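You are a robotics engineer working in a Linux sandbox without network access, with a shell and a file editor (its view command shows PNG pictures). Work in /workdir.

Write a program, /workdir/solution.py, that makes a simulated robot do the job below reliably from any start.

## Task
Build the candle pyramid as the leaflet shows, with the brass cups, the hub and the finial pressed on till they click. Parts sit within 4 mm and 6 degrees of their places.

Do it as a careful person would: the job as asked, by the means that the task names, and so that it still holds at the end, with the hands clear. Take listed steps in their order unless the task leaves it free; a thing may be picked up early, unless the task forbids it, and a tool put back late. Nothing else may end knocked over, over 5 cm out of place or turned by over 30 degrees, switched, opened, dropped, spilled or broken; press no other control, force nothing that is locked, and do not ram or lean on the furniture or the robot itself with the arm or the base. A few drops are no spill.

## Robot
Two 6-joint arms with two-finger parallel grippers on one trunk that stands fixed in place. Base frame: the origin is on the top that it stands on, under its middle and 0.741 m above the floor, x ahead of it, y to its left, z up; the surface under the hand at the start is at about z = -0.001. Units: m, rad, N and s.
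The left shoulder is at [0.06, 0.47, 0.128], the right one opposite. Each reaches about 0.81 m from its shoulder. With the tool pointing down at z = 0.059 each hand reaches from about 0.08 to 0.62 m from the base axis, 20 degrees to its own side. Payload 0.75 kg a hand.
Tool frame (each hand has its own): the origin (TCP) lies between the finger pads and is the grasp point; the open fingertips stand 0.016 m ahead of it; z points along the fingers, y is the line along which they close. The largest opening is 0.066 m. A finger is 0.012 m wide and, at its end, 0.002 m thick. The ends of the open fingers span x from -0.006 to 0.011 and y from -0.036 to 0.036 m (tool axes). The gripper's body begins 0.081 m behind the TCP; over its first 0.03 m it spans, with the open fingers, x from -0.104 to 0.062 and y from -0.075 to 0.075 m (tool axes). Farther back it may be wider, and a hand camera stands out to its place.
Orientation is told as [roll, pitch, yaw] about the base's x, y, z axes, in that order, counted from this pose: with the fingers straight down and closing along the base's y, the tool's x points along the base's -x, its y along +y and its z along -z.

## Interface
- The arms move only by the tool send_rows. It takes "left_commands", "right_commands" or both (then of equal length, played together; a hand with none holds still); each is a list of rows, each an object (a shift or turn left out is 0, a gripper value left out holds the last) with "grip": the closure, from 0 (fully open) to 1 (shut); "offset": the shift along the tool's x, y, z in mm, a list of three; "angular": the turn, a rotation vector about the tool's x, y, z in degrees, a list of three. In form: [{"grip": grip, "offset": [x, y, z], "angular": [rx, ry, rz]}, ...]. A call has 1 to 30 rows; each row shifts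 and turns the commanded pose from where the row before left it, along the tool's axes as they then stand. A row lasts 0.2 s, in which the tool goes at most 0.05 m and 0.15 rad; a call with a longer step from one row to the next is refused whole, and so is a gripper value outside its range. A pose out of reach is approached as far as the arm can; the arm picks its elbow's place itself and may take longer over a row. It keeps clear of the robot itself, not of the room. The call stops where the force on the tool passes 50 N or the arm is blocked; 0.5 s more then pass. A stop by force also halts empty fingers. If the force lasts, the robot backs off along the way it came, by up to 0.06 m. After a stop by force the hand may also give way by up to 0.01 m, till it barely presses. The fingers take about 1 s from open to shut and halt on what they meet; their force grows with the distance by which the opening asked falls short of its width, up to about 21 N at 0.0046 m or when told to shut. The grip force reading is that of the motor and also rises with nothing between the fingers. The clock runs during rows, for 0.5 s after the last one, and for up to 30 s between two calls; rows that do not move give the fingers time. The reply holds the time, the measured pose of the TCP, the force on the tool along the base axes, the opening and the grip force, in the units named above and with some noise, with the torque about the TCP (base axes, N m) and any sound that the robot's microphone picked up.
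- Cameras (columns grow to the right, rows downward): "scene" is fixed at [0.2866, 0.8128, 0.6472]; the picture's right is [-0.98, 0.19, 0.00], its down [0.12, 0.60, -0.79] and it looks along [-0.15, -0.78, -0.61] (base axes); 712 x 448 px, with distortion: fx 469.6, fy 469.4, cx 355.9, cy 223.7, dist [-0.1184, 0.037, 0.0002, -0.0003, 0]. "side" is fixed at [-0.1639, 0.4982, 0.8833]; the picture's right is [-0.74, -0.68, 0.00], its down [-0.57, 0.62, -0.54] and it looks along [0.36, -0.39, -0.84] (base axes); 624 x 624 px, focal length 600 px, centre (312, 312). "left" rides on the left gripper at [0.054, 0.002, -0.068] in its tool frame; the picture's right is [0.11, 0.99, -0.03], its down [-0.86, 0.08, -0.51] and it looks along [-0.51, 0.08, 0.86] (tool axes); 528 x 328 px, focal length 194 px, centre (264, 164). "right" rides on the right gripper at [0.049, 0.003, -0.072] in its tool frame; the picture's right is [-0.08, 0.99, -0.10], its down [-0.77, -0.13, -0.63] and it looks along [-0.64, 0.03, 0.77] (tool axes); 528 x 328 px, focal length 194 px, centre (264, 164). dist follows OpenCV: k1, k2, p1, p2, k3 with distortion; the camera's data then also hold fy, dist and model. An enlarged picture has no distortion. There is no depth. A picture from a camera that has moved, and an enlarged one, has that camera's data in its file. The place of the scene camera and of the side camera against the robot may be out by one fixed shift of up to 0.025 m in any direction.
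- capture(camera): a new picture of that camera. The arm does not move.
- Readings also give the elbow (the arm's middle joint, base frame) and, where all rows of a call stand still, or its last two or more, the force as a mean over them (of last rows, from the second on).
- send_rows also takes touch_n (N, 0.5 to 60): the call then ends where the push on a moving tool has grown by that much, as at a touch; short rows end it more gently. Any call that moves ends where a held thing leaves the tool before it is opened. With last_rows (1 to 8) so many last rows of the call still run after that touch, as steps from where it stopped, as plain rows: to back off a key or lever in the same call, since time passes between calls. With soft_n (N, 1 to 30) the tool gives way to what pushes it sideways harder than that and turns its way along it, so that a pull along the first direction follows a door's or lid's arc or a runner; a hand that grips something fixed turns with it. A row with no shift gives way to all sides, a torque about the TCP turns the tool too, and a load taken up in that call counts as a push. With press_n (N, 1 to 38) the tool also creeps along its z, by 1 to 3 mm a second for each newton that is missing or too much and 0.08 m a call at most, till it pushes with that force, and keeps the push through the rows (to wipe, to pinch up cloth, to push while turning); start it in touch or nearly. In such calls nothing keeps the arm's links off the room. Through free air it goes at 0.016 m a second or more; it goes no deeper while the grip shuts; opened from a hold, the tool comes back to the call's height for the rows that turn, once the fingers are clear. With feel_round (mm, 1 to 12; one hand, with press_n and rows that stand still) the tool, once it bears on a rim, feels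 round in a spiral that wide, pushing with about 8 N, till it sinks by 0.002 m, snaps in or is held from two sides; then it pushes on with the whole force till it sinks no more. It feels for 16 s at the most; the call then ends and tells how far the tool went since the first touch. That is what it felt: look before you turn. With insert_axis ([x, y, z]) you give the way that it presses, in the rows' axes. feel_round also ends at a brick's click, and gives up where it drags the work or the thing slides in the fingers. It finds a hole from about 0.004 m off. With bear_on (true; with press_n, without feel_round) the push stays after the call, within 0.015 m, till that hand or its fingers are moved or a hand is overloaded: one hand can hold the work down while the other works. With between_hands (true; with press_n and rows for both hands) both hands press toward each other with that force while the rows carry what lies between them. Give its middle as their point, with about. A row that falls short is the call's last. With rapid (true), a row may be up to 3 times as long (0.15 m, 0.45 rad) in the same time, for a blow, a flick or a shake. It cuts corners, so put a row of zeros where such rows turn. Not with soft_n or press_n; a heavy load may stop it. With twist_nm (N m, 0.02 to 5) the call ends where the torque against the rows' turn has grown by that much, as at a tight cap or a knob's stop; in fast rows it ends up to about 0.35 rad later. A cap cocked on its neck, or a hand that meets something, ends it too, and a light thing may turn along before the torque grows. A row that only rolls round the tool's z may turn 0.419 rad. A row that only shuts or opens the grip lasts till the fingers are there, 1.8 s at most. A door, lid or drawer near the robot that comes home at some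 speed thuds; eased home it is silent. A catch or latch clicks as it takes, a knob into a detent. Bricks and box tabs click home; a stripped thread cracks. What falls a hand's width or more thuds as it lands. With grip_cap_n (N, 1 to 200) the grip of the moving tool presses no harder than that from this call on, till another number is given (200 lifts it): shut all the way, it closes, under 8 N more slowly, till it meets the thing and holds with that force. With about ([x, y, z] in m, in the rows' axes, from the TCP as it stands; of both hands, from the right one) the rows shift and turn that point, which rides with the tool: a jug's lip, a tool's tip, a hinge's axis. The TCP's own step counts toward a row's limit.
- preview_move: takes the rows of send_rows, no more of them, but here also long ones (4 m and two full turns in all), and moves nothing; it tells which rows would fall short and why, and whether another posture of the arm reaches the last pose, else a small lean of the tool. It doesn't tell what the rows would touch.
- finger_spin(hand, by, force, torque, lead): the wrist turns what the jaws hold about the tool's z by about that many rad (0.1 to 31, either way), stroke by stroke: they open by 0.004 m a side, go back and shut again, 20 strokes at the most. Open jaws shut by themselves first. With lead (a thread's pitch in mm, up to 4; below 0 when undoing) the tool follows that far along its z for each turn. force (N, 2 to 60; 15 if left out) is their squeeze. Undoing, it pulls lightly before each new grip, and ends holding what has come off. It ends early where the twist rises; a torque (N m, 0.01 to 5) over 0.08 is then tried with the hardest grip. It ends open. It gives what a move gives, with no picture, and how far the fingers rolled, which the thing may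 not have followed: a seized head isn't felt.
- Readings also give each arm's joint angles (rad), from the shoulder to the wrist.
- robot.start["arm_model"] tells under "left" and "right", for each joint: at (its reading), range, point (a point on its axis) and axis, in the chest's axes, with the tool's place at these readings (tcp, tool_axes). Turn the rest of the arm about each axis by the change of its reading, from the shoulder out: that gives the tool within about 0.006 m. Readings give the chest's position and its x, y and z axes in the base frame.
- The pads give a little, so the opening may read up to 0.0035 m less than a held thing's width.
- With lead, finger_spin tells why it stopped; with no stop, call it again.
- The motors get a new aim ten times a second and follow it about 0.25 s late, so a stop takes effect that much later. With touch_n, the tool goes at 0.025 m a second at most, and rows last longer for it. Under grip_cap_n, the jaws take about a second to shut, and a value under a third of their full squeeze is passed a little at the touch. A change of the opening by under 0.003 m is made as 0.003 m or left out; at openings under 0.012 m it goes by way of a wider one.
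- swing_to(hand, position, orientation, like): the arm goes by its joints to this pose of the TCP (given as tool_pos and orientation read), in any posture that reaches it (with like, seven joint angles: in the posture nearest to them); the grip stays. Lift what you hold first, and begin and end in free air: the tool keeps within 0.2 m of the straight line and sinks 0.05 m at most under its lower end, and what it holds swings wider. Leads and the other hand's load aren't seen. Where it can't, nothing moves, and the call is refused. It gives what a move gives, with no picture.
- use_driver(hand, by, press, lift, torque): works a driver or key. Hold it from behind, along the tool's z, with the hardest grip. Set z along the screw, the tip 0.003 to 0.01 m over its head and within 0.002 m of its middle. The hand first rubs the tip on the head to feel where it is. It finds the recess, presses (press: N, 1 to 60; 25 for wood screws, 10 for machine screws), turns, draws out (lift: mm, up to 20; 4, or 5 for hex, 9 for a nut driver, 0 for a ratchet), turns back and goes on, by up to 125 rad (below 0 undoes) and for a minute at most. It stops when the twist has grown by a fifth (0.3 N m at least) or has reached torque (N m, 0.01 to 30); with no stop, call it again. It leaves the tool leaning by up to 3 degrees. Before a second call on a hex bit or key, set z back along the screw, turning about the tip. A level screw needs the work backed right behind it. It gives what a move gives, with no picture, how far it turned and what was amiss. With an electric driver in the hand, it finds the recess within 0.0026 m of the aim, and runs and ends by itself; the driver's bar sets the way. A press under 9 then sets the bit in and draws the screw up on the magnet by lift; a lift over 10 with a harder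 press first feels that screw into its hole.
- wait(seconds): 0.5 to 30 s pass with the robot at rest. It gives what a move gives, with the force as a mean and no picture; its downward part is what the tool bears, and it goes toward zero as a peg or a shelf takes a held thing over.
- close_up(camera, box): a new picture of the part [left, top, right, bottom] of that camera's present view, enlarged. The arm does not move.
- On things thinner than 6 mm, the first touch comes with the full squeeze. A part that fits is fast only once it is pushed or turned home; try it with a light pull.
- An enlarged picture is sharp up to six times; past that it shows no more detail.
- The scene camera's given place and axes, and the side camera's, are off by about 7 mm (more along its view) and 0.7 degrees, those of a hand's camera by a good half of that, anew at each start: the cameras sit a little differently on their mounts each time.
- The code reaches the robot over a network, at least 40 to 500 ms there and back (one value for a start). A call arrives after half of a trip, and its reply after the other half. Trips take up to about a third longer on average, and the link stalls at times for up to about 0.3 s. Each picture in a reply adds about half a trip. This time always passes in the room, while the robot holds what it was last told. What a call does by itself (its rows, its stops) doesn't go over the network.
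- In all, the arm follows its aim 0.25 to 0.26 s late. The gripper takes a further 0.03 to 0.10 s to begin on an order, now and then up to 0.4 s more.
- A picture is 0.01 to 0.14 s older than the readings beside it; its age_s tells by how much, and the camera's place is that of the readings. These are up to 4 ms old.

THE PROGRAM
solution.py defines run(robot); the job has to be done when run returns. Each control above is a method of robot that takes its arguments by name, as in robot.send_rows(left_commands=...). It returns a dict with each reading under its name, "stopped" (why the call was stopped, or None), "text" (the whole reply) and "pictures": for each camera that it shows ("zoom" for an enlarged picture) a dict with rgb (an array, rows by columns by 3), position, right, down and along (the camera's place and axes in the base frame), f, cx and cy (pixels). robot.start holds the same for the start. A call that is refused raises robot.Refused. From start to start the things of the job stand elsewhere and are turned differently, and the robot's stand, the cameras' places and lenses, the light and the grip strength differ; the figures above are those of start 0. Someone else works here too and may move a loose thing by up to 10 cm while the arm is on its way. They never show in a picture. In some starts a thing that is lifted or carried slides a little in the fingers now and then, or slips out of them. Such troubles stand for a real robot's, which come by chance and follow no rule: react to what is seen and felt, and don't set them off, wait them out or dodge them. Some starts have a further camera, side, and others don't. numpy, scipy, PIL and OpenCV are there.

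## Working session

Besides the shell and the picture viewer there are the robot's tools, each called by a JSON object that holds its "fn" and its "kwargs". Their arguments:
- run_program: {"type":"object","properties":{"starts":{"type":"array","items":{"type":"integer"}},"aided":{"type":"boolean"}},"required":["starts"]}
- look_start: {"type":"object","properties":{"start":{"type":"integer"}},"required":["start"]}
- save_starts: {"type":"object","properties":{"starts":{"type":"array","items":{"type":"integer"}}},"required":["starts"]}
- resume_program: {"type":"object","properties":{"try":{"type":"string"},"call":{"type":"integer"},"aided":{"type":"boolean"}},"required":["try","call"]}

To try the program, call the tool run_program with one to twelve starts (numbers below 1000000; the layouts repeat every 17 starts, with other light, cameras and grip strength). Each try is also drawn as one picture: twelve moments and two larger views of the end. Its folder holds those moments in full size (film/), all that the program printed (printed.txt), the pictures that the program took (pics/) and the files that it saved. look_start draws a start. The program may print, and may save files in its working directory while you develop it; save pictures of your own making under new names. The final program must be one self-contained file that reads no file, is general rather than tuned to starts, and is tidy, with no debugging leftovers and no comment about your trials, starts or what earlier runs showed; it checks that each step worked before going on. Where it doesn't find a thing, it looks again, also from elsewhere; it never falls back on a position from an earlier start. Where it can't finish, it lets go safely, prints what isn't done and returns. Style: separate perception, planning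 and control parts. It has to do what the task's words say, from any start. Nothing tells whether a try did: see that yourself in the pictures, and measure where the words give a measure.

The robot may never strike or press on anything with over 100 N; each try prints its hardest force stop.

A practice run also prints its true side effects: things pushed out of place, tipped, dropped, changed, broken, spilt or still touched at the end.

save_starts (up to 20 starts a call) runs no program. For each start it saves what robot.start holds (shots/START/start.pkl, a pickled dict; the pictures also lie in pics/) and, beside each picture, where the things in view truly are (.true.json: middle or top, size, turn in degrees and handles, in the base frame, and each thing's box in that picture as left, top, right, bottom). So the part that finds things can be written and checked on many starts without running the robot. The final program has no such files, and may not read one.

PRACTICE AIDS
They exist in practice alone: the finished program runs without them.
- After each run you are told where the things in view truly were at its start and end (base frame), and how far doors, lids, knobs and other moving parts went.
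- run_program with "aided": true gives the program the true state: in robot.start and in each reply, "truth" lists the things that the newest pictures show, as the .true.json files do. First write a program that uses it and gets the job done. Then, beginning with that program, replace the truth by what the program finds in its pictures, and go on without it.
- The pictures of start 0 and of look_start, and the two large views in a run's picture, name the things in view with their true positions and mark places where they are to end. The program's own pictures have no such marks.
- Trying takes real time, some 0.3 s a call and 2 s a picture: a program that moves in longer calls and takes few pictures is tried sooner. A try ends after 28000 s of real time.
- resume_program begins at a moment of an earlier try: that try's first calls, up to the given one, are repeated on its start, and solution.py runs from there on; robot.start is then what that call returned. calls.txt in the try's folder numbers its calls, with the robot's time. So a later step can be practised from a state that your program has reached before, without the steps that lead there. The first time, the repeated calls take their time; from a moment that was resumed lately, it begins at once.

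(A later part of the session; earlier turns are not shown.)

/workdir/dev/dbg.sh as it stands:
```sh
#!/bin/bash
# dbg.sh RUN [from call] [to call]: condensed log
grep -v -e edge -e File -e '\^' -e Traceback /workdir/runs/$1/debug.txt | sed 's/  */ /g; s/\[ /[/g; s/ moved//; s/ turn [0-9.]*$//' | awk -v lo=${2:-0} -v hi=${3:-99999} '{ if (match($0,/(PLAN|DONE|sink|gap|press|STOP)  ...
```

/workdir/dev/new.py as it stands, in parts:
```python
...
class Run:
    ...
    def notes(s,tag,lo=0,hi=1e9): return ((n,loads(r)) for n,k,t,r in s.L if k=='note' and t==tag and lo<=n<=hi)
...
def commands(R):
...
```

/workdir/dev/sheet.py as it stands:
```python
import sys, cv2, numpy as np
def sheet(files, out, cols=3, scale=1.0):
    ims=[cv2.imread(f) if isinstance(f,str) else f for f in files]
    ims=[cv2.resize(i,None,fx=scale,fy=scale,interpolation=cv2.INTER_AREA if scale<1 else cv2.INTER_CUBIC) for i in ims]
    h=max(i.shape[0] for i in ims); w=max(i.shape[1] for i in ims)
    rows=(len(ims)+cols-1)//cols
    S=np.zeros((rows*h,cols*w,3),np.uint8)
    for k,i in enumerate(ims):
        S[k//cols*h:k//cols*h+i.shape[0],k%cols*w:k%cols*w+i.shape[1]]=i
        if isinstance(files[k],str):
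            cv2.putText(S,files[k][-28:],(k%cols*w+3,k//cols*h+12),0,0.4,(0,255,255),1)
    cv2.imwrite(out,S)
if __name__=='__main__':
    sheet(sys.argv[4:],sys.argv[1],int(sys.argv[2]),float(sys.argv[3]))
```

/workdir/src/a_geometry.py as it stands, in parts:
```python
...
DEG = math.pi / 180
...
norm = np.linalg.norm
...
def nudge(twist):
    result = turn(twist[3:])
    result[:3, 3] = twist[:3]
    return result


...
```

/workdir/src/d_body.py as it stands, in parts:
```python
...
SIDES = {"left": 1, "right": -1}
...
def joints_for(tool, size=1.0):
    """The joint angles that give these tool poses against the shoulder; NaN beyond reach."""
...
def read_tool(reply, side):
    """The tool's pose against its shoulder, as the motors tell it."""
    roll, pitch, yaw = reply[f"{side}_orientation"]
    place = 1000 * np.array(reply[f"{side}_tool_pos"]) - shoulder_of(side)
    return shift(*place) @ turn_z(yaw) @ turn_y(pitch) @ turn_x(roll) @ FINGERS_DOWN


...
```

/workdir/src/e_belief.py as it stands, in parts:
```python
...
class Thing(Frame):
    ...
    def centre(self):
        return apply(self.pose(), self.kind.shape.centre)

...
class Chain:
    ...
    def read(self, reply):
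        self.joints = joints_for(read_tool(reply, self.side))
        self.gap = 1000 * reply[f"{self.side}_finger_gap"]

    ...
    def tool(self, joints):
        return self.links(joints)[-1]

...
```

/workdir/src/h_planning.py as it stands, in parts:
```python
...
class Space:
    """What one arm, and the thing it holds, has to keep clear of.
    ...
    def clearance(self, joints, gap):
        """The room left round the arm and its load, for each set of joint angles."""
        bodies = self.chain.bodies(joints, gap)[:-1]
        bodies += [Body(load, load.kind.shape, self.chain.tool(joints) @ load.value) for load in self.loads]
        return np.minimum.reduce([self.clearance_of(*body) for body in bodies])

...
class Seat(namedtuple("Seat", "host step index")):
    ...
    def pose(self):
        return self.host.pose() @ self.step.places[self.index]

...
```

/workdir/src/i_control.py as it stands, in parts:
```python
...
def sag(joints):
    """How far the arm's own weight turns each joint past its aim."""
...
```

```bash
cd /workdir/dev && cat > d4.py <<'EOF'
"""d4.py RUN plan-call lo hi: clearance along the commanded rows, by the belief at that plan"""
from new import *
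R=Run(sys.argv[1]);n0,lo,hi=map(int,sys.argv[2:5])
(m,(B,part,step)),*_=list(R.notes('plan',n0,n0))
C={h:read_tool(R.L[0][3],h) for h in SIDES}
for n,k,t,r in R.L:
    if k=='swing_to':
        h=t['hand'];C[h]=read_tool({h+'_orientation':t['orientation'],h+'_tool_pos':t['position']},h);J=[joints_for(C[h])]
    elif k=='send_rows':
        h=[x for x in t if 'commands' in x][0][:-9];J=[]
        for row in t[h+'_commands']: C[h]=C[h]@nudge(np.r_[row['offset'],np.array(row['angular'])*DEG]);J.append(joints_for(C[h]))
        if r['stopped']: C[h]=read_tool(r,h)
    else: continue
    if lo<=n<=hi:
        c=B.scene.chains[h=='right'];J=np.array([j+sag(j) for j in J]);S=Space(B.scene,c)
        for cc in B.scene.chains: cc.read(r)
        print(n,k,h,len(J),'err',((c.joints-J[-1])*1000).round(),'F',r[h+'_contact_force'],'at',c.pose()[:3,3].round())
        if len(J)>3:
            print('   room',S.clearance(J,c.gap).round().astype(int).tolist())
            print('   ',c.tool(J)[::4,:3,3].round().astype(int).tolist(), 'j6',J[::4,5].round(1))
print([(t.kind.name,*t.centre().round().astype(int).tolist()) for t in B.scene.things if t.kind.name in('base','vane','vane tray','candle tray','candle')])
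EOF
python d4.py 021_start33 916 917 927; python d4.py 021_start23 1238 1239 1246; ls ../runs/021_start33/film ../runs/021_start23/film
```

```text
917 send_rows right 29 err [-20.  34. -16. -20.   8. -17.] F [7.7, 9.1, -2.6] at [247.  58. 205.]
   room [13, 19, 26, 26, 40, 40, 40, 40, 27, 40, 40, 40, 40, 40, 40, 40, 40, 32, 24, 40, 40, 40, 22, 17, 14, 12, 11, 11, 11]
    [[394, -168, 77], [390, -139, 95], [371, -72, 134], [336, -13, 175], [286, 34, 216], [231, 61, 259], [232, 59, 225], [232, 59, 218]] j6 [-1.1 -0.9 -0.6 -0.3  0.   0.3  0.3  0.3]
918 swing_to right 1 err [-2. -0.  5. -2.  2. -6.] F [1.0, -0.4, -5.4] at [248.  56. 204.]
919 send_rows right 10 err [-23.  34. -19. -19.  15. -21.] F [8.3, 7.9, -2.0] at [248.  56. 205.]
   room [3, 6, 11, 17, 17, 14, 12, 11, 11, 11]
    [[248, 59, 204], [230, 60, 230], [232, 59, 219]] j6 [0.3 0.3 0.3]
920 send_rows right 3 err [-23.  34. -18. -19.  14. -21.] F [6.5, 7.2, -2.9] at [248.  56. 205.]
921 swing_to right 1 err [ -2.  -1.  10. -11.   4.  -3.] F [-0.7, -7.4, -9.1] at [250.  53. 202.]
922 send_rows right 11 err [-25.  18.   5. -18.   1. -14.] F [5.7, 0.4, -5.8] at [249.  55. 204.]
   room [4, 6, 11, 17, 17, 14, 12, 11, 11, 11, 12]
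    [[248, 58, 204], [230, 60, 230], [232, 59, 219]] j6 [0.3 0.3 0.3]
923 swing_to right 1 err [-4.  2.  3. -2.  3. -5.] F [1.8, 1.4, -5.0] at [251.  54. 202.]
924 send_rows right 10 err [-25.  31.  -9. -20.   7. -24.] F [7.4, 8.1, -2.8] at [249.  56. 204.]
   room [2, 5, 10, 17, 16, 14, 12, 11, 11, 11]
    [[249, 57, 202], [230, 60, 230], [232, 59, 219]] j6 [0.3 0.3 0.3]
925 send_rows right 3 err [-25.  31.  -9. -20.   7. -24.] F [8.3, 8.2, -2.8] at [249.  56. 204.]
926 swing_to right 1 err [-2. -0.  6. -4.  2. -3.] F [0.3, -3.1, -6.7] at [251.  54. 203.]
927 send_rows right 30 err [ 516.   22. -321. -128.  -23. -856.] F [-0.6, -0.2, 0.3] at [347. -21. 176.]
   room [3, 6, 10, 15, 18, 25, 40, 40, 40, 40, 40, 40, 40, 40, 40, 40, 40, 40, 40, 40, 40, 40, 40, 40, 40, 40, 40, 40, 37, 33]
    [[250, 57, 203], [266, 45, 213], [311, 10, 195], [352, -29, 174], [385, -73, 155], [412, -119, 136], [432, -167, 119], [444, -216, 103]] j6 [0.3 0.4 0.6 0.8 0.9 1.1 1.3 1.5]
[('base', 216, 36, 32), ('vane tray', 328, -200, 17), ('candle tray', 314, 282, 9), ('vane', 182, -17, 170), ('vane', 243, -21, 171), ('vane', 154, 37, 172), ('vane', 372, -10, 156), ('vane', 341, -138, 36), ('vane', 448, -134, 34), ('candle', 283, -6, 57), ('candle', 174, -31, 58), ('candle', 257, 104, 58), ('candle', 148, 79, 58)]
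1239 send_rows right 30 err [ 4. 11. -3.  1. -3. -2.] F [1.1, 7.1, 1.0] at [196.  88. 204.]
   room [16, 40, 40, 40, 40, 40, 40, 36, 30, 14, 13, 21, 40, 40, 40, 40, 40, 40, 40, 40, 40, 40, 40, 33, 40, 40, 40, 40, 40, 40]
    [[398, -159, 79], [396, -157, 141], [392, -145, 219], [356, -67, 236], [298, 4, 254], [220, 62, 273], [178, 87, 278], [199, 86, 225]] j6 [2.  2.  2.1 2.1 2.1 2.2 2.2 2.2]
1240 send_rows right 11 err [  2. -47. -29. -15.  -8.  -2.] F [0.0, 0.2, 17.9] at [198. 100.  89.]
   room [40, 40, 40, 19, 14, 18, 25, 22, 18, 16, 25]
    [[198, 86, 186], [198, 85, 75], [195, 85, 45]] j6 [2.3 2.4 2.4]
1241 swing_to right 1 err [ 1.  1. -4.  3.  0. -3.] F [-1.5, -2.3, 2.6] at [197. 101.  90.]
1242 send_rows right 10 err [  2. -31. -20.  -0.  -3.  -9.] F [-1.4, 0.5, 8.0] at [195.  93.  67.]
   room [17, 20, 22, 14, 17, 22, 24, 20, 17, 16]
    [[193, 102, 100], [198, 85, 67], [195, 85, 44]] j6 [2.4 2.4 2.4]
1244 swing_to right 1 err [ 0. -1. -4. -1.  4. -1.] F [-0.3, -0.3, 1.9] at [196.  94.  69.]
1245 send_rows right 8 err [ 12. -52. -30. -21.  -5.   5.] F [-1.0, -2.0, 18.6] at [196.  99.  63.]
   room [26, 24, 18, 12, 6, 1, -3, -4]
    [[197, 90, 55], [197, 85, 31]] j6 [2.4 2.4]
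1246 send_rows right 3 err [ 2. -0. -3. -4. -1.  5.] F [-1.2, -4.3, 2.4] at [195. 100.  64.]
[('base', 377, 57, 32), ('vane tray', 393, -189, 17), ('candle tray', 311, 322, 8), ('vane', 357, -2, 170), ('vane', 397, 117, 172), ('vane', 315, 45, 171), ('vane', 335, 105, 171), ('vane', 417, 11, 173), ('vane', 178, 129, 48), ('candle', 445, 17, 56), ('candle', 335, -10, 58), ('candle', 418, 126, 58), ('candle', 309, 98, 58)]
../runs/021_start23/film:
00_0s.png
01_94s.png
02_206s.png
03_328s.png
04_685s.png
05_1051s.png
06_1439s.png
07_1973s.png
08_2689s.png
09_3145s.png
10_3674s.png
11_4260s.png

../runs/021_start33/film:
00_0s.png
01_55s.png
02_112s.png
03_187s.png
04_303s.png
05_497s.png
06_694s.png
07_909s.png
08_1128s.png
09_1387s.png
10_1706s.png
11_1996s.png
```

```bash
cd /workdir/dev && cat sheet.py t6.py t9.py; grep -E '^(916|917|927) ' ../runs/021_start33/calls.txt; grep -E '^(1238|1242|1300) ' ../runs/021_start23/calls.txt
```

```text
import sys, cv2, numpy as np
def sheet(files, out, cols=3, scale=1.0):
    ims=[cv2.imread(f) if isinstance(f,str) else f for f in files]
    ims=[cv2.resize(i,None,fx=scale,fy=scale,interpolation=cv2.INTER_AREA if scale<1 else cv2.INTER_CUBIC) for i in ims]
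    h=max(i.shape[0] for i in ims); w=max(i.shape[1] for i in ims)
    rows=(len(ims)+cols-1)//cols
    S=np.zeros((rows*h,cols*w,3),np.uint8)
    for k,i in enumerate(ims):
        S[k//cols*h:k//cols*h+i.shape[0],k%cols*w:k%cols*w+i.shape[1]]=i
        if isinstance(files[k],str):
            cv2.putText(S,files[k][-28:],(k%cols*w+3,k//cols*h+12),0,0.4,(0,255,255),1)
    cv2.imwrite(out,S)
if __name__=='__main__':
    sheet(sys.argv[4:],sys.argv[1],int(sys.argv[2]),float(sys.argv[3]))
from new import *
R=Run(sys.argv[1]);want=[int(x) for x in sys.argv[2:]];ims={}
for n,(S,th,P,q) in R.notes('observed',min(want),max(want)+12):
    for p in P:
        if p.n in want:
            R.fill(p);B=[Body(t,t.kind.shape,t.pose(p.posture)) for t in S.things if not t.lost]
            ims[p.n]=draw(p,B,B,1,'%s %s'%(p.chain.side,p.pose()[:3,3].round()))
sheet([ims[k] for k in sorted(ims)],'/workdir/view/t6.png',3,1)
from new import *
R=Run(sys.argv[1]);want=[int(x) for x in sys.argv[2:]];ims={}
for n,(S,th,P,q) in R.notes('observed',min(want),max(want)+12):
    for p in P:
        if p.n in want and (th.kind.name==os.environ.get('K',th.kind.name)):
            R.fill(p);B=[Body(t,t.kind.shape,t.pose(p.posture)) for t in S.things if not t.lost]
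            p.bgr=np.uint8(255*(p.bgr/255)**.6)
            ims[p.n]=draw(p,[b for b in B if b.owner is th],B,1.5,'%s q %.2f'%(p.chain.side,q))
sheet([ims[k] for k in sorted(ims)],'/workdir/view/t6.png',2,1)
916 1856.1 s close_up
917 1863.0 s send_rows
927 1882.8 s send_rows
1238 2579.4 s close_up
1242 2594.2 s send_rows
1300 2737.4 s send_rows
```

View /workdir/runs/021_start33/film.png

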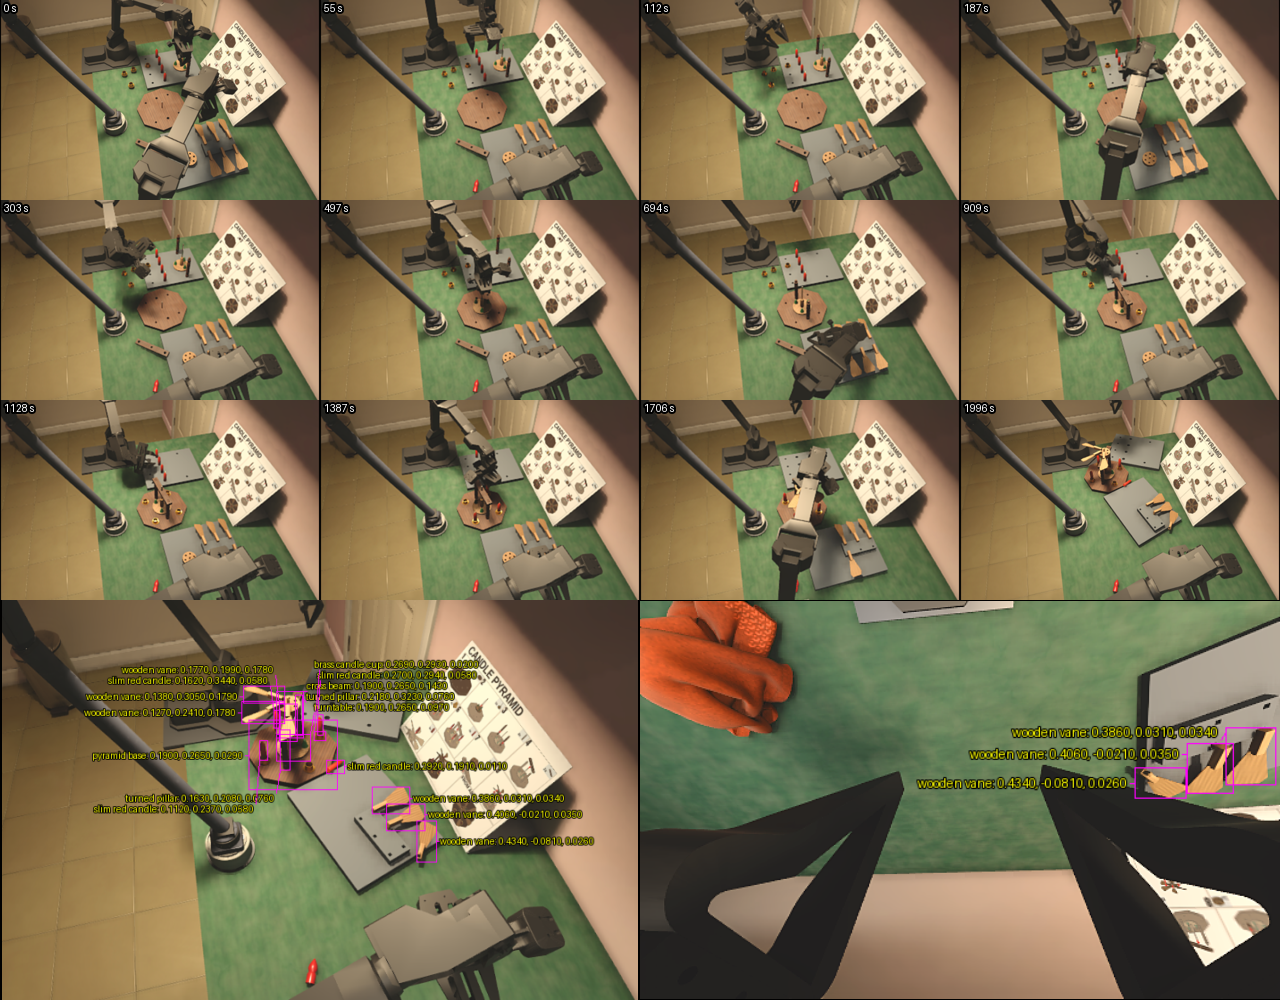

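```bash
cd /workdir/dev && python t6.py 021_start33 870 907 916; python d4.py 021_start33 902 908 915 | grep -v -e room -e j6 -e base; grep -A0 -E 'edge (91[0-3])' ../runs/021_start33/debug.txt
```

```text
908 swing_to right 1 err [ 1.  0. -1. -1.  2.  3.] F [-1.1, 0.2, -0.3] at [ 396. -166.   80.]
909 send_rows right 5 err [ -6. -19.  -3.   2.  -6.   5.] F [1.2, -0.5, 1.0] at [ 396. -166.   66.]
910 send_rows right 2 err [ -6. -18.  -3.   1.  -7.   5.] F [1.2, 0.4, 1.5] at [ 396. -166.   63.]
911 send_rows right 2 err [ -7. -15.  -6.  -1.  -5.   6.] F [1.1, -0.9, 1.6] at [ 396. -167.   60.]
912 send_rows right 2 err [ -5. -13.  -4.  -3.  -2.  11.] F [-0.3, -0.4, 0.5] at [ 394. -167.   56.]
913 send_rows right 2 err [ -6. -12.  -2.  -1.   1.   9.] F [-1.6, 0.2, 0.4] at [ 394. -167.   53.]
914 send_rows right 3 err [ -6. -12.  -1.  -0.  -8.   9.] F [0.5, -2.0, 3.6] at [ 395. -166.   53.]
915 send_rows right 7 err [-0. 30. 15.  0.  1. -7.] F [0.1, -0.2, -11.4] at [ 392. -169.   67.]
      edge 910 0 [-0.6 -0.  -2.5] -> [-0.6 -0.  -9.3] [-0.5  0.5  0.3] F [1 0 2]
      edge 911 0 [-0.5 -0.  -2.5] -> [-0.5  0.2 -6.3] [-0.4  0.4  0.2] F [ 1 -1  2]
      edge 912 0 [-0.4  0.1 -2.5] -> [ 1.3  0.6 -2.1] [-0.2 -0.1  0.3] F [0 0 0]
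      edge 913 0 [ 0.9  0.4 -2.5] -> [1.5 0.7 1.4] [-0.1 -0.3  0.3] F [-2  0  0]
```

View /workdir/view/t6.png

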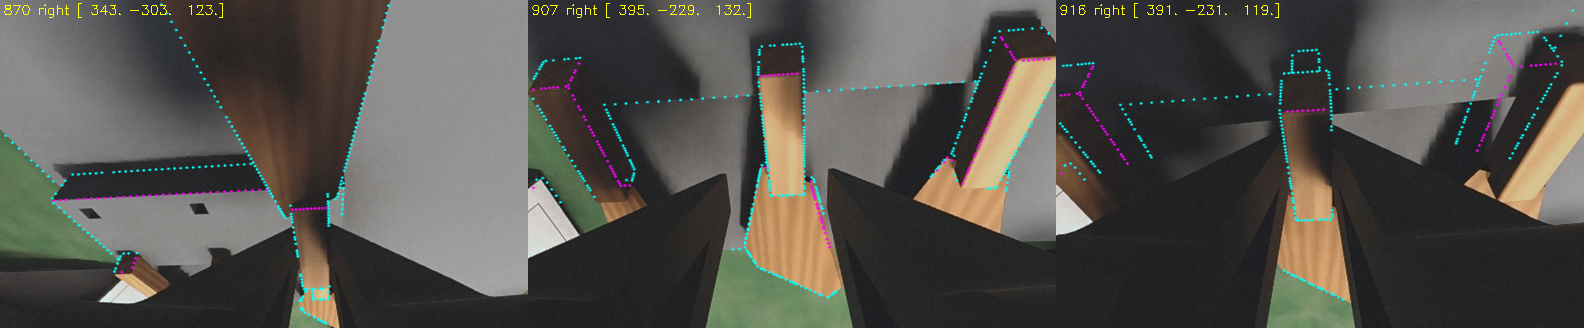

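```bash
cd /workdir/dev && cat > d5.py <<'EOF'
from new import *
import re
out={}
for d in sorted(glob.glob('../runs/021_*')):
    R=Run(d.split('/')[-1]);txt=open(d+'/debug.txt').read();kind=None;G={}
    for l in txt.splitlines():
        if m:=re.match(r' PLAN \d+ (\w+)',l):kind=m[1]
        if m:=re.match(r' +gap (\d+)',l):G[int(m[1])]=kind
    prev=None
    for n,h,c,j,r in commands(R):
        if n-1 in G and prev[0]==n-1:
            dz=(np.array(r[h+'_tool_pos'])-prev[1][h+'_tool_pos'])*1000
            if dz[2]>3: out.setdefault(G[n-1],[]).append((r[h+'_contact_force'][2],dz[2],norm(dz[:2]),int(d[-2:]),n))
        prev=n,r
for k,v in out.items():
    v=np.array(sorted(v));print(k,len(v),'Fz pct',np.percentile(v[:,0],[5,50,95]).round(1),'side',np.percentile(v[:,2],[50,95]).round(1),'worst',[(round(a,1),round(b),int(d),int(e)) for a,b,c,d,e in v[:4].tolist()])
EOF
python d5.py; python t6.py 021_start23 1238 1243 1254
```

```text
turntable 11 Fz pct [-3.4 -2.3 -1.1] side [0.6 1. ] worst [(-3.8, 52, 33, 170), (-2.9, 46, 21, 167), (-2.9, 48, 27, 168), (-2.5, 48, 30, 174)]
pillar 22 Fz pct [-3.  -1.8 -1. ] side [0.6 1.2] worst [(-3.7, 26, 28, 223), (-3.0, 26, 23, 223), (-2.6, 24, 17, 265), (-2.3, 24, 31, 220)]
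beam 13 Fz pct [-3.  -2.4 -1.1] side [0.8 2.3] worst [(-3.1, 45, 28, 301), (-3.0, 42, 32, 321), (-2.9, 40, 30, 307), (-2.8, 42, 17, 347)]
cup 51 Fz pct [-3.  -2.4  0.8] side [  0.7 300.7] worst [(-3.6, 26, 25, 478), (-3.5, 26, 28, 610), (-3.1, 24, 30, 689), (-3.0, 24, 32, 695)]
candle 38 Fz pct [-2.7 -2.  -0.7] side [0.6 1.1] worst [(-2.8, 24, 27, 724), (-2.7, 25, 17, 770), (-2.7, 25, 23, 789), (-2.7, 27, 33, 635)]
hub 8 Fz pct [-3.2 -2.4 -1.1] side [0.5 1.5] worst [(-3.2, 26, 28, 929), (-3.2, 26, 25, 920), (-3.0, 26, 17, 820), (-2.8, 27, 27, 774)]
vane 62 Fz pct [-3.2 -2.1 -0. ] side [0.7 4.4] worst [(-11.4, 15, 33, 915), (-8.5, 17, 23, 1237), (-3.5, 25, 25, 1231), (-3.2, 24, 32, 1271)]
finial 15 Fz pct [-2.7 -1.9 -0.8] side [0.9 1.8] worst [(-3.0, 26, 26, 1779), (-2.6, 25, 17, 1274), (-2.6, 26, 23, 1852), (-2.2, 23, 26, 1716)]
```

View /workdir/view/t6.png

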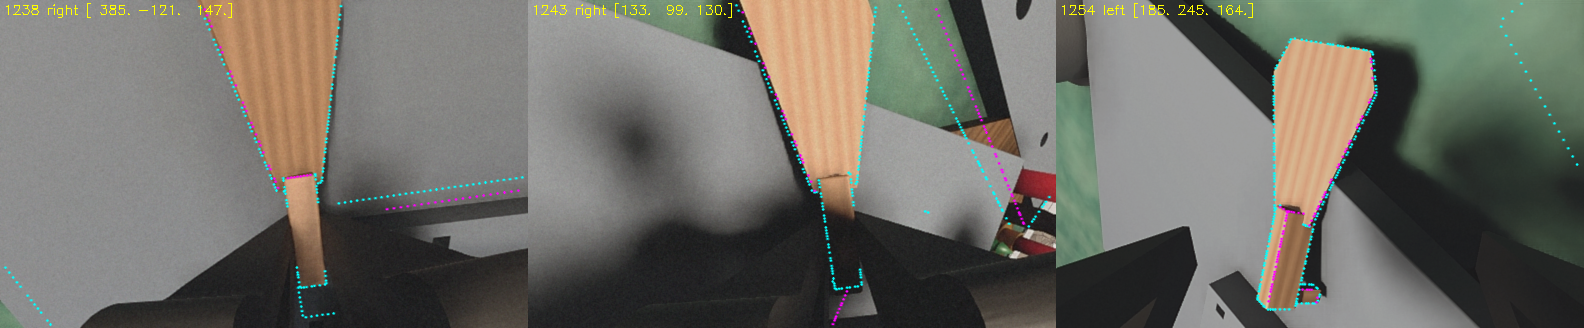

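```bash
cd /workdir/dev && ./dbg.sh 021_start21 545 641 | head -40; echo; ./dbg.sh 021_start21 363 441 | head -30
```

```text
 PLAN 545 cup left (0, 23) lean 29/29 seat [365. 30. 7.]
 see cup [549] q=0.86 [0.3 -0.1 0.1] tilt 0.1
 sink 551 +4 left -0.6 z 21.7 [0.1 -0.2] F 2
 gap 556 left nominal 18.4
 see cup [558] q=0.84 [-0.2 0.1 -0.1] tilt 0.5
 PLAN 558 cup left (0, 23) lean 29/30 seat [365. 30. 7.]
 see cup [561] q=0.89 [0. -0. -0.1] tilt 0.3
 see base [562] q=0.95 [-0.1 0.7 -0.2] tilt 0.1
 spread 0.60
 spread 0.60
 sink 564 +7 left 1.9 z 14.2 [-0.5 0.4] F 11
 see cup [573] q=0.92 [0.3 0.4 -1.5] tilt 1.5
 sink 574 +10 left 2.6 z 14.9 [-0.4 0.1] F 10
 see cup [586] q=0.90 [0. 0. -0.4] tilt 0.9
 sink 587 +9 left 2.2 z 14.5 [-1.1 1. ] F 11
 see cup [598] q=0.89 [-0. -0. -0.1] tilt 1.0
 sink 599 +7 left 4.2 z 16.5 [-0.7 1.3] F 10
 see cup [608] q=0.90 [-0. -0. -0.] tilt 0.8
 sink 609 +9 left 4.6 z 16.8 [-0.6 1.5] F 11
 see cup [620] q=0.89 [-0. -0. 0.] tilt 1.2
 sink 621 +8 left 1.9 z 14.2 [0.3 0.2] F 10
 see cup [631] q=0.91 [-0. -0. -0.] tilt 0.2
Trying again, as the cup does not go in.
 gap 632 left nominal 18.2
 see base [637, 641] q=0.88 [0.3 -0.2 -0.1] tilt 0.0
 see base [637, 641] q=0.88 [-0. -0. -0.] tilt 0.0
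 PLAN 641 cup left (0, 23) lean 0/28 seat [365. 31. 7.]
 see cup [648] q=0.91 [0. -0. -2.9] tilt 0.7
 see base [649] q=0.89 [-0.2 -0. -0.2] tilt 0.0
 spread 0.53
 spread 0.53

 PLAN 363 cup left (0, 23) lean 10/10 seat [471. 69. 7.]
 see cup [366] q=0.82 [0. 0. 0.1] tilt 0.2
 see base [367] q=0.78 [0.1 -0.2 0.3] tilt 0.1
 spread 0.59
 spread 0.59
 sink 369 +8 left 4.1 z 16.6 [-0.8 0.9] F 10
 see cup [379] q=0.78 [0. 0. 0.] tilt 1.0
 sink 380 +8 left 1.8 z 14.3 [-0. -0.4] F 11
 see cup [390] q=0.78 [-0. 0. 0.] tilt 0.7
 sink 391 +10 left 1.9 z 14.3 [-0.5 0.9] F 11
 see cup [403] q=0.77 [-0. 0. -0.] tilt 1.3
 sink 404 +8 left 4.0 z 16.5 [-1.3 0.8] F 10
 see cup [414] q=0.80 [-0. -0. -0.] tilt 1.3
 sink 415 +9 left 1.5 z 14.0 [-0.9 -0.4] F 12
 SOUND 429 heard snap
 sink 424 +5 left 1.6 z 4.1 [0.3 -0.1] F 22
 see cup [433] q=0.83 [-0.5 0.6 0.4] tilt 0.6
 DONE 433 cup [0.6 0.3 0.4 -0.1 0.6 0. ]
 see cup [437, 441] q=0.91 [0.2 0.2 -1. ] tilt 0.1
 PLAN 441 cup left (0, 23) lean 9/9 seat [365. 30. 7.]
Trying again, as the left arm finds no free way.
 see cup [448, 456] q=0.88 [-0.1 0. 0.1] tilt 0.1
```

```bash
cd /workdir/dev && cat > ent.py <<'EOF'
"""ent.py RUNPREFIX kind: the sinks of each insertion"""
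import re,glob,sys
for d in sorted(glob.glob(f'/workdir/runs/{sys.argv[1]}_*'),key=lambda d:int(d.split('start')[1])):
    kind=None;o=[];on=False
    for l in open(d+'/debug.txt'):
        if m:=re.match(r' PLAN \d+ (\w+) (\w).* lean (\d+)/(\d+)',l):kind=m[1];on=False;lean=m[2]+m[4]
        if kind!=sys.argv[2]:continue
        if 'spread' in l and not on: on=True;o.append('|'+lean)
        if on and (m:=re.match(r' +sink \d+ \+(\d+) left (\S+) .* F (\S+)',l)):o.append(f'{m[2]}/{m[3]}')
        if 'SOUND' in l:o.append('*'+l.split()[-1][:2])
        if 'STAMP' in l:o.append('ST')
        if 'Trying' in l:o.append('!')
        if m:=re.match(r' DONE \d+ \w+ \[(.*)\]',l):o.append('='+m[1].split()[2])
    print(d.split('start')[1],*o)
EOF
python ent.py 021 cup; echo; python ent.py 021 finial; echo; python ent.py 021 hub
```

```text
17 |l20 3.8/10 1.3/9 *sn 4.1/19 =0.1 |l19 1.4/10 *sn 3.7/24 =0.3 |l20 0.4/13 *sn 4.3/24 =0.1 |l19 3.9/12 3.8/13 1.5/11 *sn 4.3/24 =0.5
21 |l10 4.1/10 1.8/11 1.9/11 4.0/10 1.5/12 *sn 1.6/22 =0.4 ! ! ! ! ! ! ! ! |l30 1.9/11 2.6/10 2.2/11 4.2/10 4.6/11 1.9/10 ! |l28 3.0/11 2.4/11 1.8/13 4.6/13 1.9/14 3.3/10 -0.4/1
23 |l30 1.5/9 *sn 4.6/25 =0.3 |l19 1.9/10 3.3/12 0.8/12 *sn 3.6/23 =0.4 ! ! |l30 0.5/11 *sn 3.1/23 =0.3 |l20 0.4/13 *sn 5.0/24 =0.3
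25 |r30 2.4/12 3.9/10 -0.3/10 *sn 4.9/15 =0.9 |l19 -0.9/10 *sn 5.0/13 =0.6 |l20 0.7/8 *sn 4.9/12 =1. ! ! ! ! ! |l20 -0.3/11 *sn 4.8/17 =0.7
26 |l30 1.3/9 *sn 4.7/16 =0.1 |l19 0.2/12 *sn 5.2/15 =0.5 |l10 2.4/11 4.7/10 2.3/11 5.0/15 4.8/12 2.5/10 ! |l10 2.3/10 4.8/10 4.8/10 4.8/10 4.7/11 1.1/14 *sn 3.6/21 =1.1 |l10 2.4/10 2.0/11 3.5/9 0.6/12 *sn 5.6/15 =0.5
27 |r50 3.2/9 1.5/9 *sn 3.3/29 =0.4 |l19 1.6/11 *sn 4.4/24 =0.5 |l20 0.3/14 *sn 3.8/25 =0.1 |l20 1.6/11 *sn 5.5/24 =1.6
28 |l30 0.5/3 *sn 5.3/11 =0.3 ! ! ! |l20 -0.6/7 *sn 5.9/8 =0.7 |l20 3.9/13 0.2/13 *sn 4.9/20 =0.4 |l20 -0.4/6 *sn 5.2/13 =0.7
29
30 |l10 1.8/12 1.6/10 *sn 4.5/27 =0.2 |l20 1.7/14 1.6/12 0.8/13 *sn 5.1/20 =0.6 ! ! ! ! |l20 1.8/13 3.0/12 4.6/10 4.3/13 2.1/9 4.4/12 ! 0.0/2 |l49 2.6/9 2.2/10 2.9/11 4.3/10 2.1/10 4.0/10 ! |l49 1.6/12 8.9/26 *sn =0. |l20 1.6/12 9.0/26 ST 5.6/7 *sn 10.6/25 =0.2
31 |l20 1.5/12 *sn 3.8/25 =0. ! ! ! ! ! ! ! ! !
32 ! |r19 1.9/12 3.2/9 2.8/11 2.4/10 4.5/10 4.5/10 ! -0.6/0 |r20 3.1/11 1.6/11 2.5/13 1.6/11 4.1/10 1.0/11 *sn 5.1/22 =-0.1 |l20 2.8/10 2.0/11 2.8/10 1.4/14 *sn 4.8/24 =0.7 |l19 2.4/10 2.4/10 2.6/11 1.7/11 1.9/10 1.4/14 *sn 4.7/26 =0.6 |l19 2.5/10 3.2/11 2.9/9 1.5/10 *sn 4.5/24 =0.2
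33 |l19 0.3/12 *sn 5.2/23 =0.3 |l20 0.1/12 *sn 5.4/17 =0.3 |l20 -0.6/13 *sn 6.2/8 =0.8 |l20 0.6/12 *sn 5.2/27 =0.4

17 |l70 -0.2/1 *sn 0.3/25 =-2.8
21
23 |r69 0.0/1 *sn 0.9/16 =-3.2
25
26 |r68 -0.3/2 -7.1/22 *th =0. ! ! ! ! ! ! ! ! !
27 |r70 -0.6/1 *sn 0.8/21 =-3.7
28
29
30
31
32 ! ! ! ! ! |r31 -0.4/2 *sn 0.8/13 =-3.9
33

17 |r30 -2.7/2 *sn 5.1/20 =0.5
21
23 |r29 -3.3/1 *sn 5.5/21 =0.8
25 |r0 -4.2/2 -3.3/11 ST 5.6/6 *sn 9.8/25 =-0.1
26 |r20 -1.4/1 *sn 5.0/11 =0.
27 |r29 -0.7/2 *sn 4.8/21 =0.1
28 |r10 0.6/2 *sn 4.9/13 =0.4
29
30
31
32 |r19 0.1/2 *sn 5.4/7 =0.5
33 |r9 -2.2/2 *sn 4.9/6 =-0.1
```

```bash
cd /workdir/dev && grep -n 'PLAN.*finial' ../runs/021_start26/debug.txt | head -3; awk '/PLAN.*finial/{f=1} f' ../runs/021_start26/debug.txt | sed 's/  */ /g; s/\[ /[/g; s/ moved//; s/ turn [0-9.]*$//' | sed -n '10,62p' | cut -c1-110
```

```text
894: PLAN 1341 finial right (0, 27.5) lean 18/70 seat [352.  48. 174.]
903: PLAN 1355 finial right (0, 27.5) lean 19/68 seat [352.  48. 174.]
951: PLAN 1502 finial right (0, 27.5) lean 0/1 lay-by [ 390. -387.    9.]
 PLAN 1355 finial right (0, 27.5) lean 19/68 seat [352. 48. 174.]
 see finial [1357] q=0.90 [-0.1 -0.1 0.1] tilt 0.6
 see hub [1358] q=0.63 [0.2 0.2 0.4] tilt 0.7
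 spread 1.50
 see hub [1362] q=0.65 [1.3 0.5 -0.3] tilt 0.3
 see finial [1362] q=0.91 [-1.6 -0.7 -0.2] tilt 1.6
 spread 0.42
 edge 1367 0 [0.9 -1.3 -2.5] -> [1.3 -2.2 -13.1] [-0.6 0. -0.1] F [0 3 0]
 edge 1368 0 [0.9 -1.5 -2.5] -> [0.1 -1.1 -13.1] [-0.8 0.4 0.3] F [0 3 1]
 edge 1369 0 [0.1 -0.8 -2.5] -> [0.9 0.6 -9.3] [-0.7 0.3 0. ] F [0 3 0]
 edge 1370 0 [0.6 0.4 -2.5] -> [-0.1 1.1 -9.4] [-0.8 0.4 0.3] F [0 0 0]
 edge 1371 0 [-0.1 0.8 -2.5] -> [-1. 1.9 -8.3] [-0.5 0.6 0.5] F [0 -2 0]
 edge 1372 0 [-0.7 1.3 -2.5] -> [-1.3 1.5 -5.9] [-0.6 0.6 0.5] F [-1 -1 1]
 edge 1373 0 [-0.9 1. -2.5] -> [0.3 -2.2 -4.7] [-1.2 0.3 -0. ] F [0 0 1]
 edge 1374 0 [0.2 -1.6 -2.5] -> [-1.2 -0.8 -4.2] [-1.3 0.7 0.4] F [1 -1 2]
 edge 1375 0 [-0.9 -0.6 -2.5] -> [-0.6 0.4 -0.8] [-1.2 0.4 0.4] F [-1 1 1]
 edge 1376 0 [-0.4 0.3 -1.3] -> [-0.3 0.5 0.3] [-1.4 0.3 0.4] F [0 -1 2]
 sink 1366 +10 left -0.3 z 184.0 [-0.3 0.5] F 2
 edge 1377 0 [-0.1 0.4 -3. ] -> [1.1 -0.4 -12.3] [-1.1 0.4 -0.2] F [0 0 1]
 edge 1378 0 [0.8 -0.2 -3. ] -> [1.6 -0.8 -9.4] [-1.1 0.4 -0.3] F [-1 0 1]
 edge 1379 0 [1.2 -0.6 -3. ] -> [0.8 0.1 -4.4] [-1.2 0.2 0.1] F [0 0 1]
 edge 1380 0 [0.5 0.1 -3. ] -> [-0.2 -0.1 -3.7] [-1.3 0.5 0.2] F [1 1 1]
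 edge 1381 0 [-0.1 -0.1 -3. ] -> [-1.1 0.2 -3. ] [-1.5 0.8 0.4] F [0 0 4]
 edge 1382 0 [-0.8 0.1 -3. ] -> [-1.9 0.5 -3. ] [-1.5 0.9 0.7] F [0 0 4]
 edge 1383 0 [-1.3 0.4 -3. ] -> [-1.3 -1.6 -3. ] [-1.8 1.1 0.3] F [0 1 5]
 edge 1384 4 [-0.9 -1.1 0.1] -> [-1.8 -0.5 -2.7] [-1.9 1.4 0.3] F [0 2 10]
 edge 1385 4 [-1.2 -0.3 -0.3] -> [-0. -0.2 -2.5] [-2. 1.1 0. ] F [0 1 12]
 edge 1386 4 [-0. -0.1 -0.2] -> [0.7 -0.4 -2. ] [-2. 1. -0.3] F [0 1 16]
 edge 1387 4 [0.5 -0.3 -0.5] -> [0.8 -0.3 -2. ] [-2.2 0.9 -0.3] F [0 0 18]
 edge 1388 4 [0.5 -0.2 0. ] -> [0.7 -0.2 -1.7] [-2.2 0.9 -0.3] F [-1 1 21]
 edge 1389 4 [0.5 -0.1 -0.3] -> [2.1 1.1 7.1] [-1.2 0.5 -0.4] F [0 -1 22]
 sink 1376 +13 left -7.1 z 162.2 [2.1 1.1] F 22
 see finial [1393] q=0.14 [0. 0. 0.] tilt 0.3
 SOUND 1394 heard thud
 see finial [1396, 1399] q=0.18 [0. 0. 0.] tilt 0.3
 DONE 1399 finial [0. 0. 0. -0. -0. 0.]
Trying again, as the finial does not sit right.
 see base [1404, 1408] q=0.80 [0.5 -0.2 0.1] tilt 0.1
 see base [1404, 1408] q=0.81 [-0. -0. 0.] tilt 0.1
 see hub [1412, 1415] q=0.19 [0. 0. 0.] tilt 0.4
 see finial [1418, 1421] q=0.26 [0. 0. 0.] tilt 0.3
 finds finial 1421 []
 finds finial 1428 [(474, 122, 26, 12)]
 see finial [1432, 1436] q=0.10 [0. 0. 0.] tilt 11.6
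 finds finial 1436 []
 finds finial 1446 []
 finds finial 1496 [(352, -166, 25, 88)]
 see finial [1499, 1502] q=0.77 [-0.1 0.1 0.5] tilt 89.4
 PLAN 1502 finial right (0, 27.5) lean 0/1 lay-by [390. -387. 9.]
 see finial [1506] q=0.89 [0.2 0. -0.2] tilt 89.3
 edge 1509 0 [-0.3 -0.7 -2.5] -> [-0.6 -0.7 -8.8] [-0.5 0.1 0.2] F [0 0 2]
 edge 1510 0 [-0.4 -0.5 -2.5] -> [0.1 0. -5.7] [-0.5 0.1 0.2] F [0 0 2]
 edge 1511 0 [0.1 0. -2.5] -> [0.4 0.4 -3.6] [-0.5 0.1 0.2] F [0 0 0]
```

```bash
cd /workdir/dev && python t6.py 021_start26 1358 1362 1393 1399 1412 1415; python d4.py 021_start26 1355 1389 1394 | grep -v -e room -e j6 -e base
```

```text
1389 send_rows right 2 err [  1. -62. -46. -36.  23.  -1.] F [0.0, -1.1, 22.1] at [343.  39. 196.]
1390 send_rows right 3 err [ 0. -1.  1. -6.  1.  1.] F [0.5, 0.1, 0.8] at [342.  39. 197.]
1391 send_rows right 3 err [-1. -2.  1. -9. -3.  3.] F [0.6, 2.1, 0.8] at [342.  40. 197.]
1392 send_rows right 8 err [ 0. 13.  8.  8.  2. -2.] F [-0.2, 0.0, -2.6] at [342.  39. 219.]
1394 send_rows right 28 err [ 2.  0. -8. -3.  2. -2.] F [1.0, 0.8, 0.9] at [344.  43. 249.]
```

View /workdir/view/t6.png

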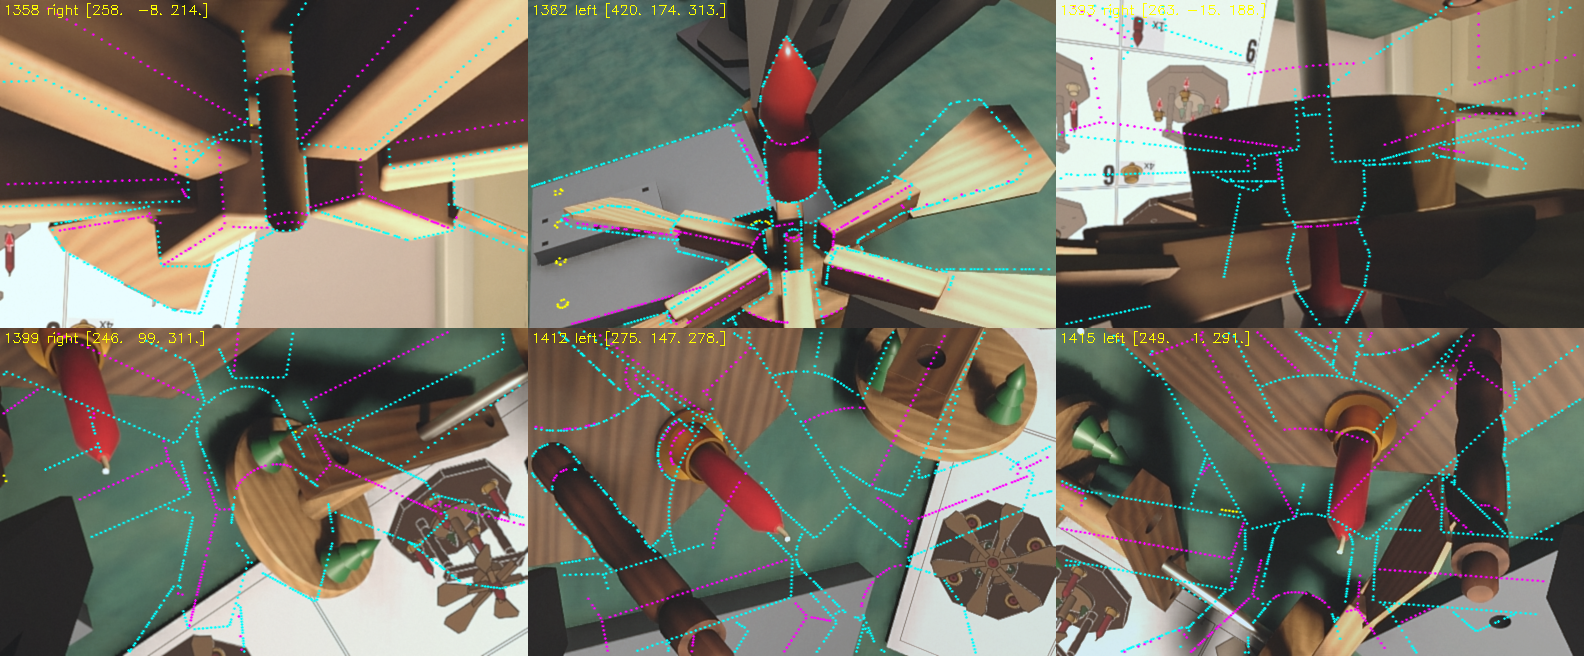

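```bash
cd /workdir/dev && ./dbg.sh 021_start30 | tail -22 | head -4;  grep -e 'finds hub' -e 'finds vane' ../runs/021_start30/debug.txt | cut -c1-200; echo; ./dbg.sh 021_start25 | grep -B22 -m1 'does not sit' ; echo;  ./dbg.sh 021_start28 | grep -B14 -m1 'no way'; python ent.py 021 vane
```

```text
 see hub [1052, 1055] q=0.80 [-0.3 0.2 -0. ] tilt 179.8
Trying again, as there is no way to bring the hub to its place.
 see hub [1056, 1059] q=0.77 [0. -0. 0.1] tilt 179.9
Trying again, as there is no way to bring the hub to its place.
   finds vane tray 153 [(337, 276, 17, 0)]
   finds vane 153 [(349, -197, 35, 5), (326, -318, 36, 3), (378, -328, 36, 3), (453, -216, 35, 4), (431, -338, 36, 2), (401, -206, 35, 5)]
   finds hub 153 [(252, -249, 17, 179)]

 see vane [1235] q=0.71 [0.1 -0.2 0.1] tilt 1.0
 see hub [1236] q=0.84 [0.1 1.3 -0.3] tilt 0.9
 spread 2.74
 see hub [1240] q=0.77 [0.1 -0.3 0.5] tilt 0.8
 see vane [1240] q=0.84 [0. 0.3 -0.4] tilt 1.2
 spread 2.64
 see hub [1243] q=0.87 [-0.1 -0. -0.1] tilt 0.8
 see vane [1243] q=0.79 [-0. 0. -0.] tilt 1.2
 sink 1247 +3 left 4.4 z 171.2 [-0.7 0.1] F 11
 see vane [1252] q=0.66 [-0. -0.1 0.3] tilt 3.1
 sink 1253 +4 left 4.3 z 171.2 [-0.9 0.6] F 10
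 see vane [1259] q=0.64 [0. -0.1 0.2] tilt 2.7
 sink 1260 +3 left 4.6 z 171.4 [-2.6 -0.4] F 11
 see vane [1265] q=0.61 [-0. -0.1 0.2] tilt 3.0
 sink 1266 +9 left 2.2 z 169.0 [-2.3 2.6] F 11
 see vane [1277] q=0.47 [-0.3 0.4 -0.4] tilt 2.1
 sink 1278 +6 left 1.0 z 167.8 [-0.8 1.2] F 10
 sink 1284 +0 left 14.0 z 167.8 [-1.2 0.1] F 10
 SOUND 1286 heard thud
 see vane [1288] q=0.17 [0. 0. 0.] tilt 0.8
 see vane [1291, 1294] q=0.19 [0. 0. 0.] tilt 0.8
 DONE 1294 vane [0. 0. 0. -0. 0. 0.]
Trying again, as the vane does not sit right.

 see vane [1109] q=0.88 [-0.3 0.4 2.2] tilt 2.3
 DONE 1109 vane [0.3 0.3 2.2 -0.3 2.1 1.7]
 see vane [1112, 1115] q=0.93 [-2.1 -1.3 1.2] tilt 3.6
 PLAN 1115 vane right (7, 20) lean 16/20 seat [329. 30. 159.]
 see vane [1120] q=0.89 [-0.4 0.3 -0.1] tilt 3.6
 sink 1122 +5 left -1.9 z 43.4 [0.1 -0.3] F 2
 gap 1128 right nominal 8.8
 see vane [1130] q=0.76 [0.2 0.9 0.7] tilt 3.5
 PLAN 1130 vane right (7, 20) lean 16/28 lay-by [171. 176. 1.]
 see vane [1133] q=0.79 [0. 0.3 -0.3] tilt 30.0
 sink 1135 +4 left 0.0 z 6.2 [-0.9 -0.1] F 2
 see vane [1147, 1151] q=0.06 [0. 0. 0.] tilt 29.9
 finds vane 1151 [(101, 170, 7, 153)]
 see vane [1147, 1151] q=0.62 [0.3 -0.3 -0.1] tilt 155.5
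Trying again, as there is no way to bring the vane to its place.
17 |r30 -1.3/1 5.4/9 =1.7 |r39 -6.8/6 5.3/10 =0.4 |r30 -1.3/1 5.4/10 =-0.5 |l0 -0.7/2 5.1/10 =-0.7 |l0 -0.0/2 5.4/10 =1.3 |l10 -1.1/2 4.8/10 =0.6
21
23 |r20 -3.8/2 4.7/14 =-0.1 |r38 -2.4/1 5.5/10 =1.2 |r30 -2.2/2 4.2/13 =0.7 |l0 0.5/2 5.3/10 =0.4 |l21 -0.5/2 5.6/10 =0.7 *po ! ! ! ! ! |l10 17.1/11 17.1/11 17.4/11 17.3/11 17.2/12 17.1/11 ! |l10 16.9/11 17.1/11 17.4/12 17.7/9 17.2/12 17.4/10 ! |l11 -2.5/3 5.1/10 =0.1
25 |r9 -2.1/2 4.3/12 =-0.9 |r11 0.4/1 5.3/13 =-0.2 |r11 0.1/1 5.5/12 =1.5 |r9 -1.7/2 4.8/10 =-1.4 |r20 -1.8/2 5.5/9 =1.1 |r0 4.4/11 4.3/10 4.6/11 2.2/11 1.0/10 14.0/10 *th =0. ! ! ! ! ! ! ! ! !
26 |r12 0.3/1 4.5/10 =-2. |r22 3.4/13 -3.8/2 5.1/10 =0.5 |r21 -3.3/2 5.0/15 =-0.1 |r20 0.3/1 5.6/13 =0. |l0 -2.1/1 4.9/10 =-1.7 |l0 0.7/1 6.3/10 =2.2
27 |r21 -0.7/3 5.3/10 =-0.5 |r39 0.4/1 5.4/10 =1.4 |r41 -3.1/1 5.8/11 =0.6 |l11 4.4/12 4.5/10 4.4/11 4.4/12 4.1/10 4.2/12 ! |l11 -1.1/1 4.9/10 =0.7 |l19 -0.2/2 5.5/12 =1.1 |l22 -0.7/2 5.1/10 =0.6
28 |r10 3.7/11 4.0/10 -0.6/2 5.7/10 =0.3 |r9 0.3/1 5.5/12 =2.1 |r19 0.2/1 5.6/12 =2.2 ! ! ! ! ! ! ! ! !
29
30
31
32 |r20 -0.0/1 5.3/10 =0.9 |r20 -1.8/2 5.2/12 =0.6 |r29 -3.8/2 5.8/10 =0. |l1 0.5/2 5.3/11 =1.1 |l20 -1.8/1 5.4/11 =0.7 |l20 0.3/3 5.1/9 =0.9
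33 |r10 -0.7/2 5.5/10 =0.2 |r11 -2.1/2 5.0/10 =1. |r19 -0.1/3 5.7/9 =1.1 ! ! *th ! ! ! ! ! ! !
```

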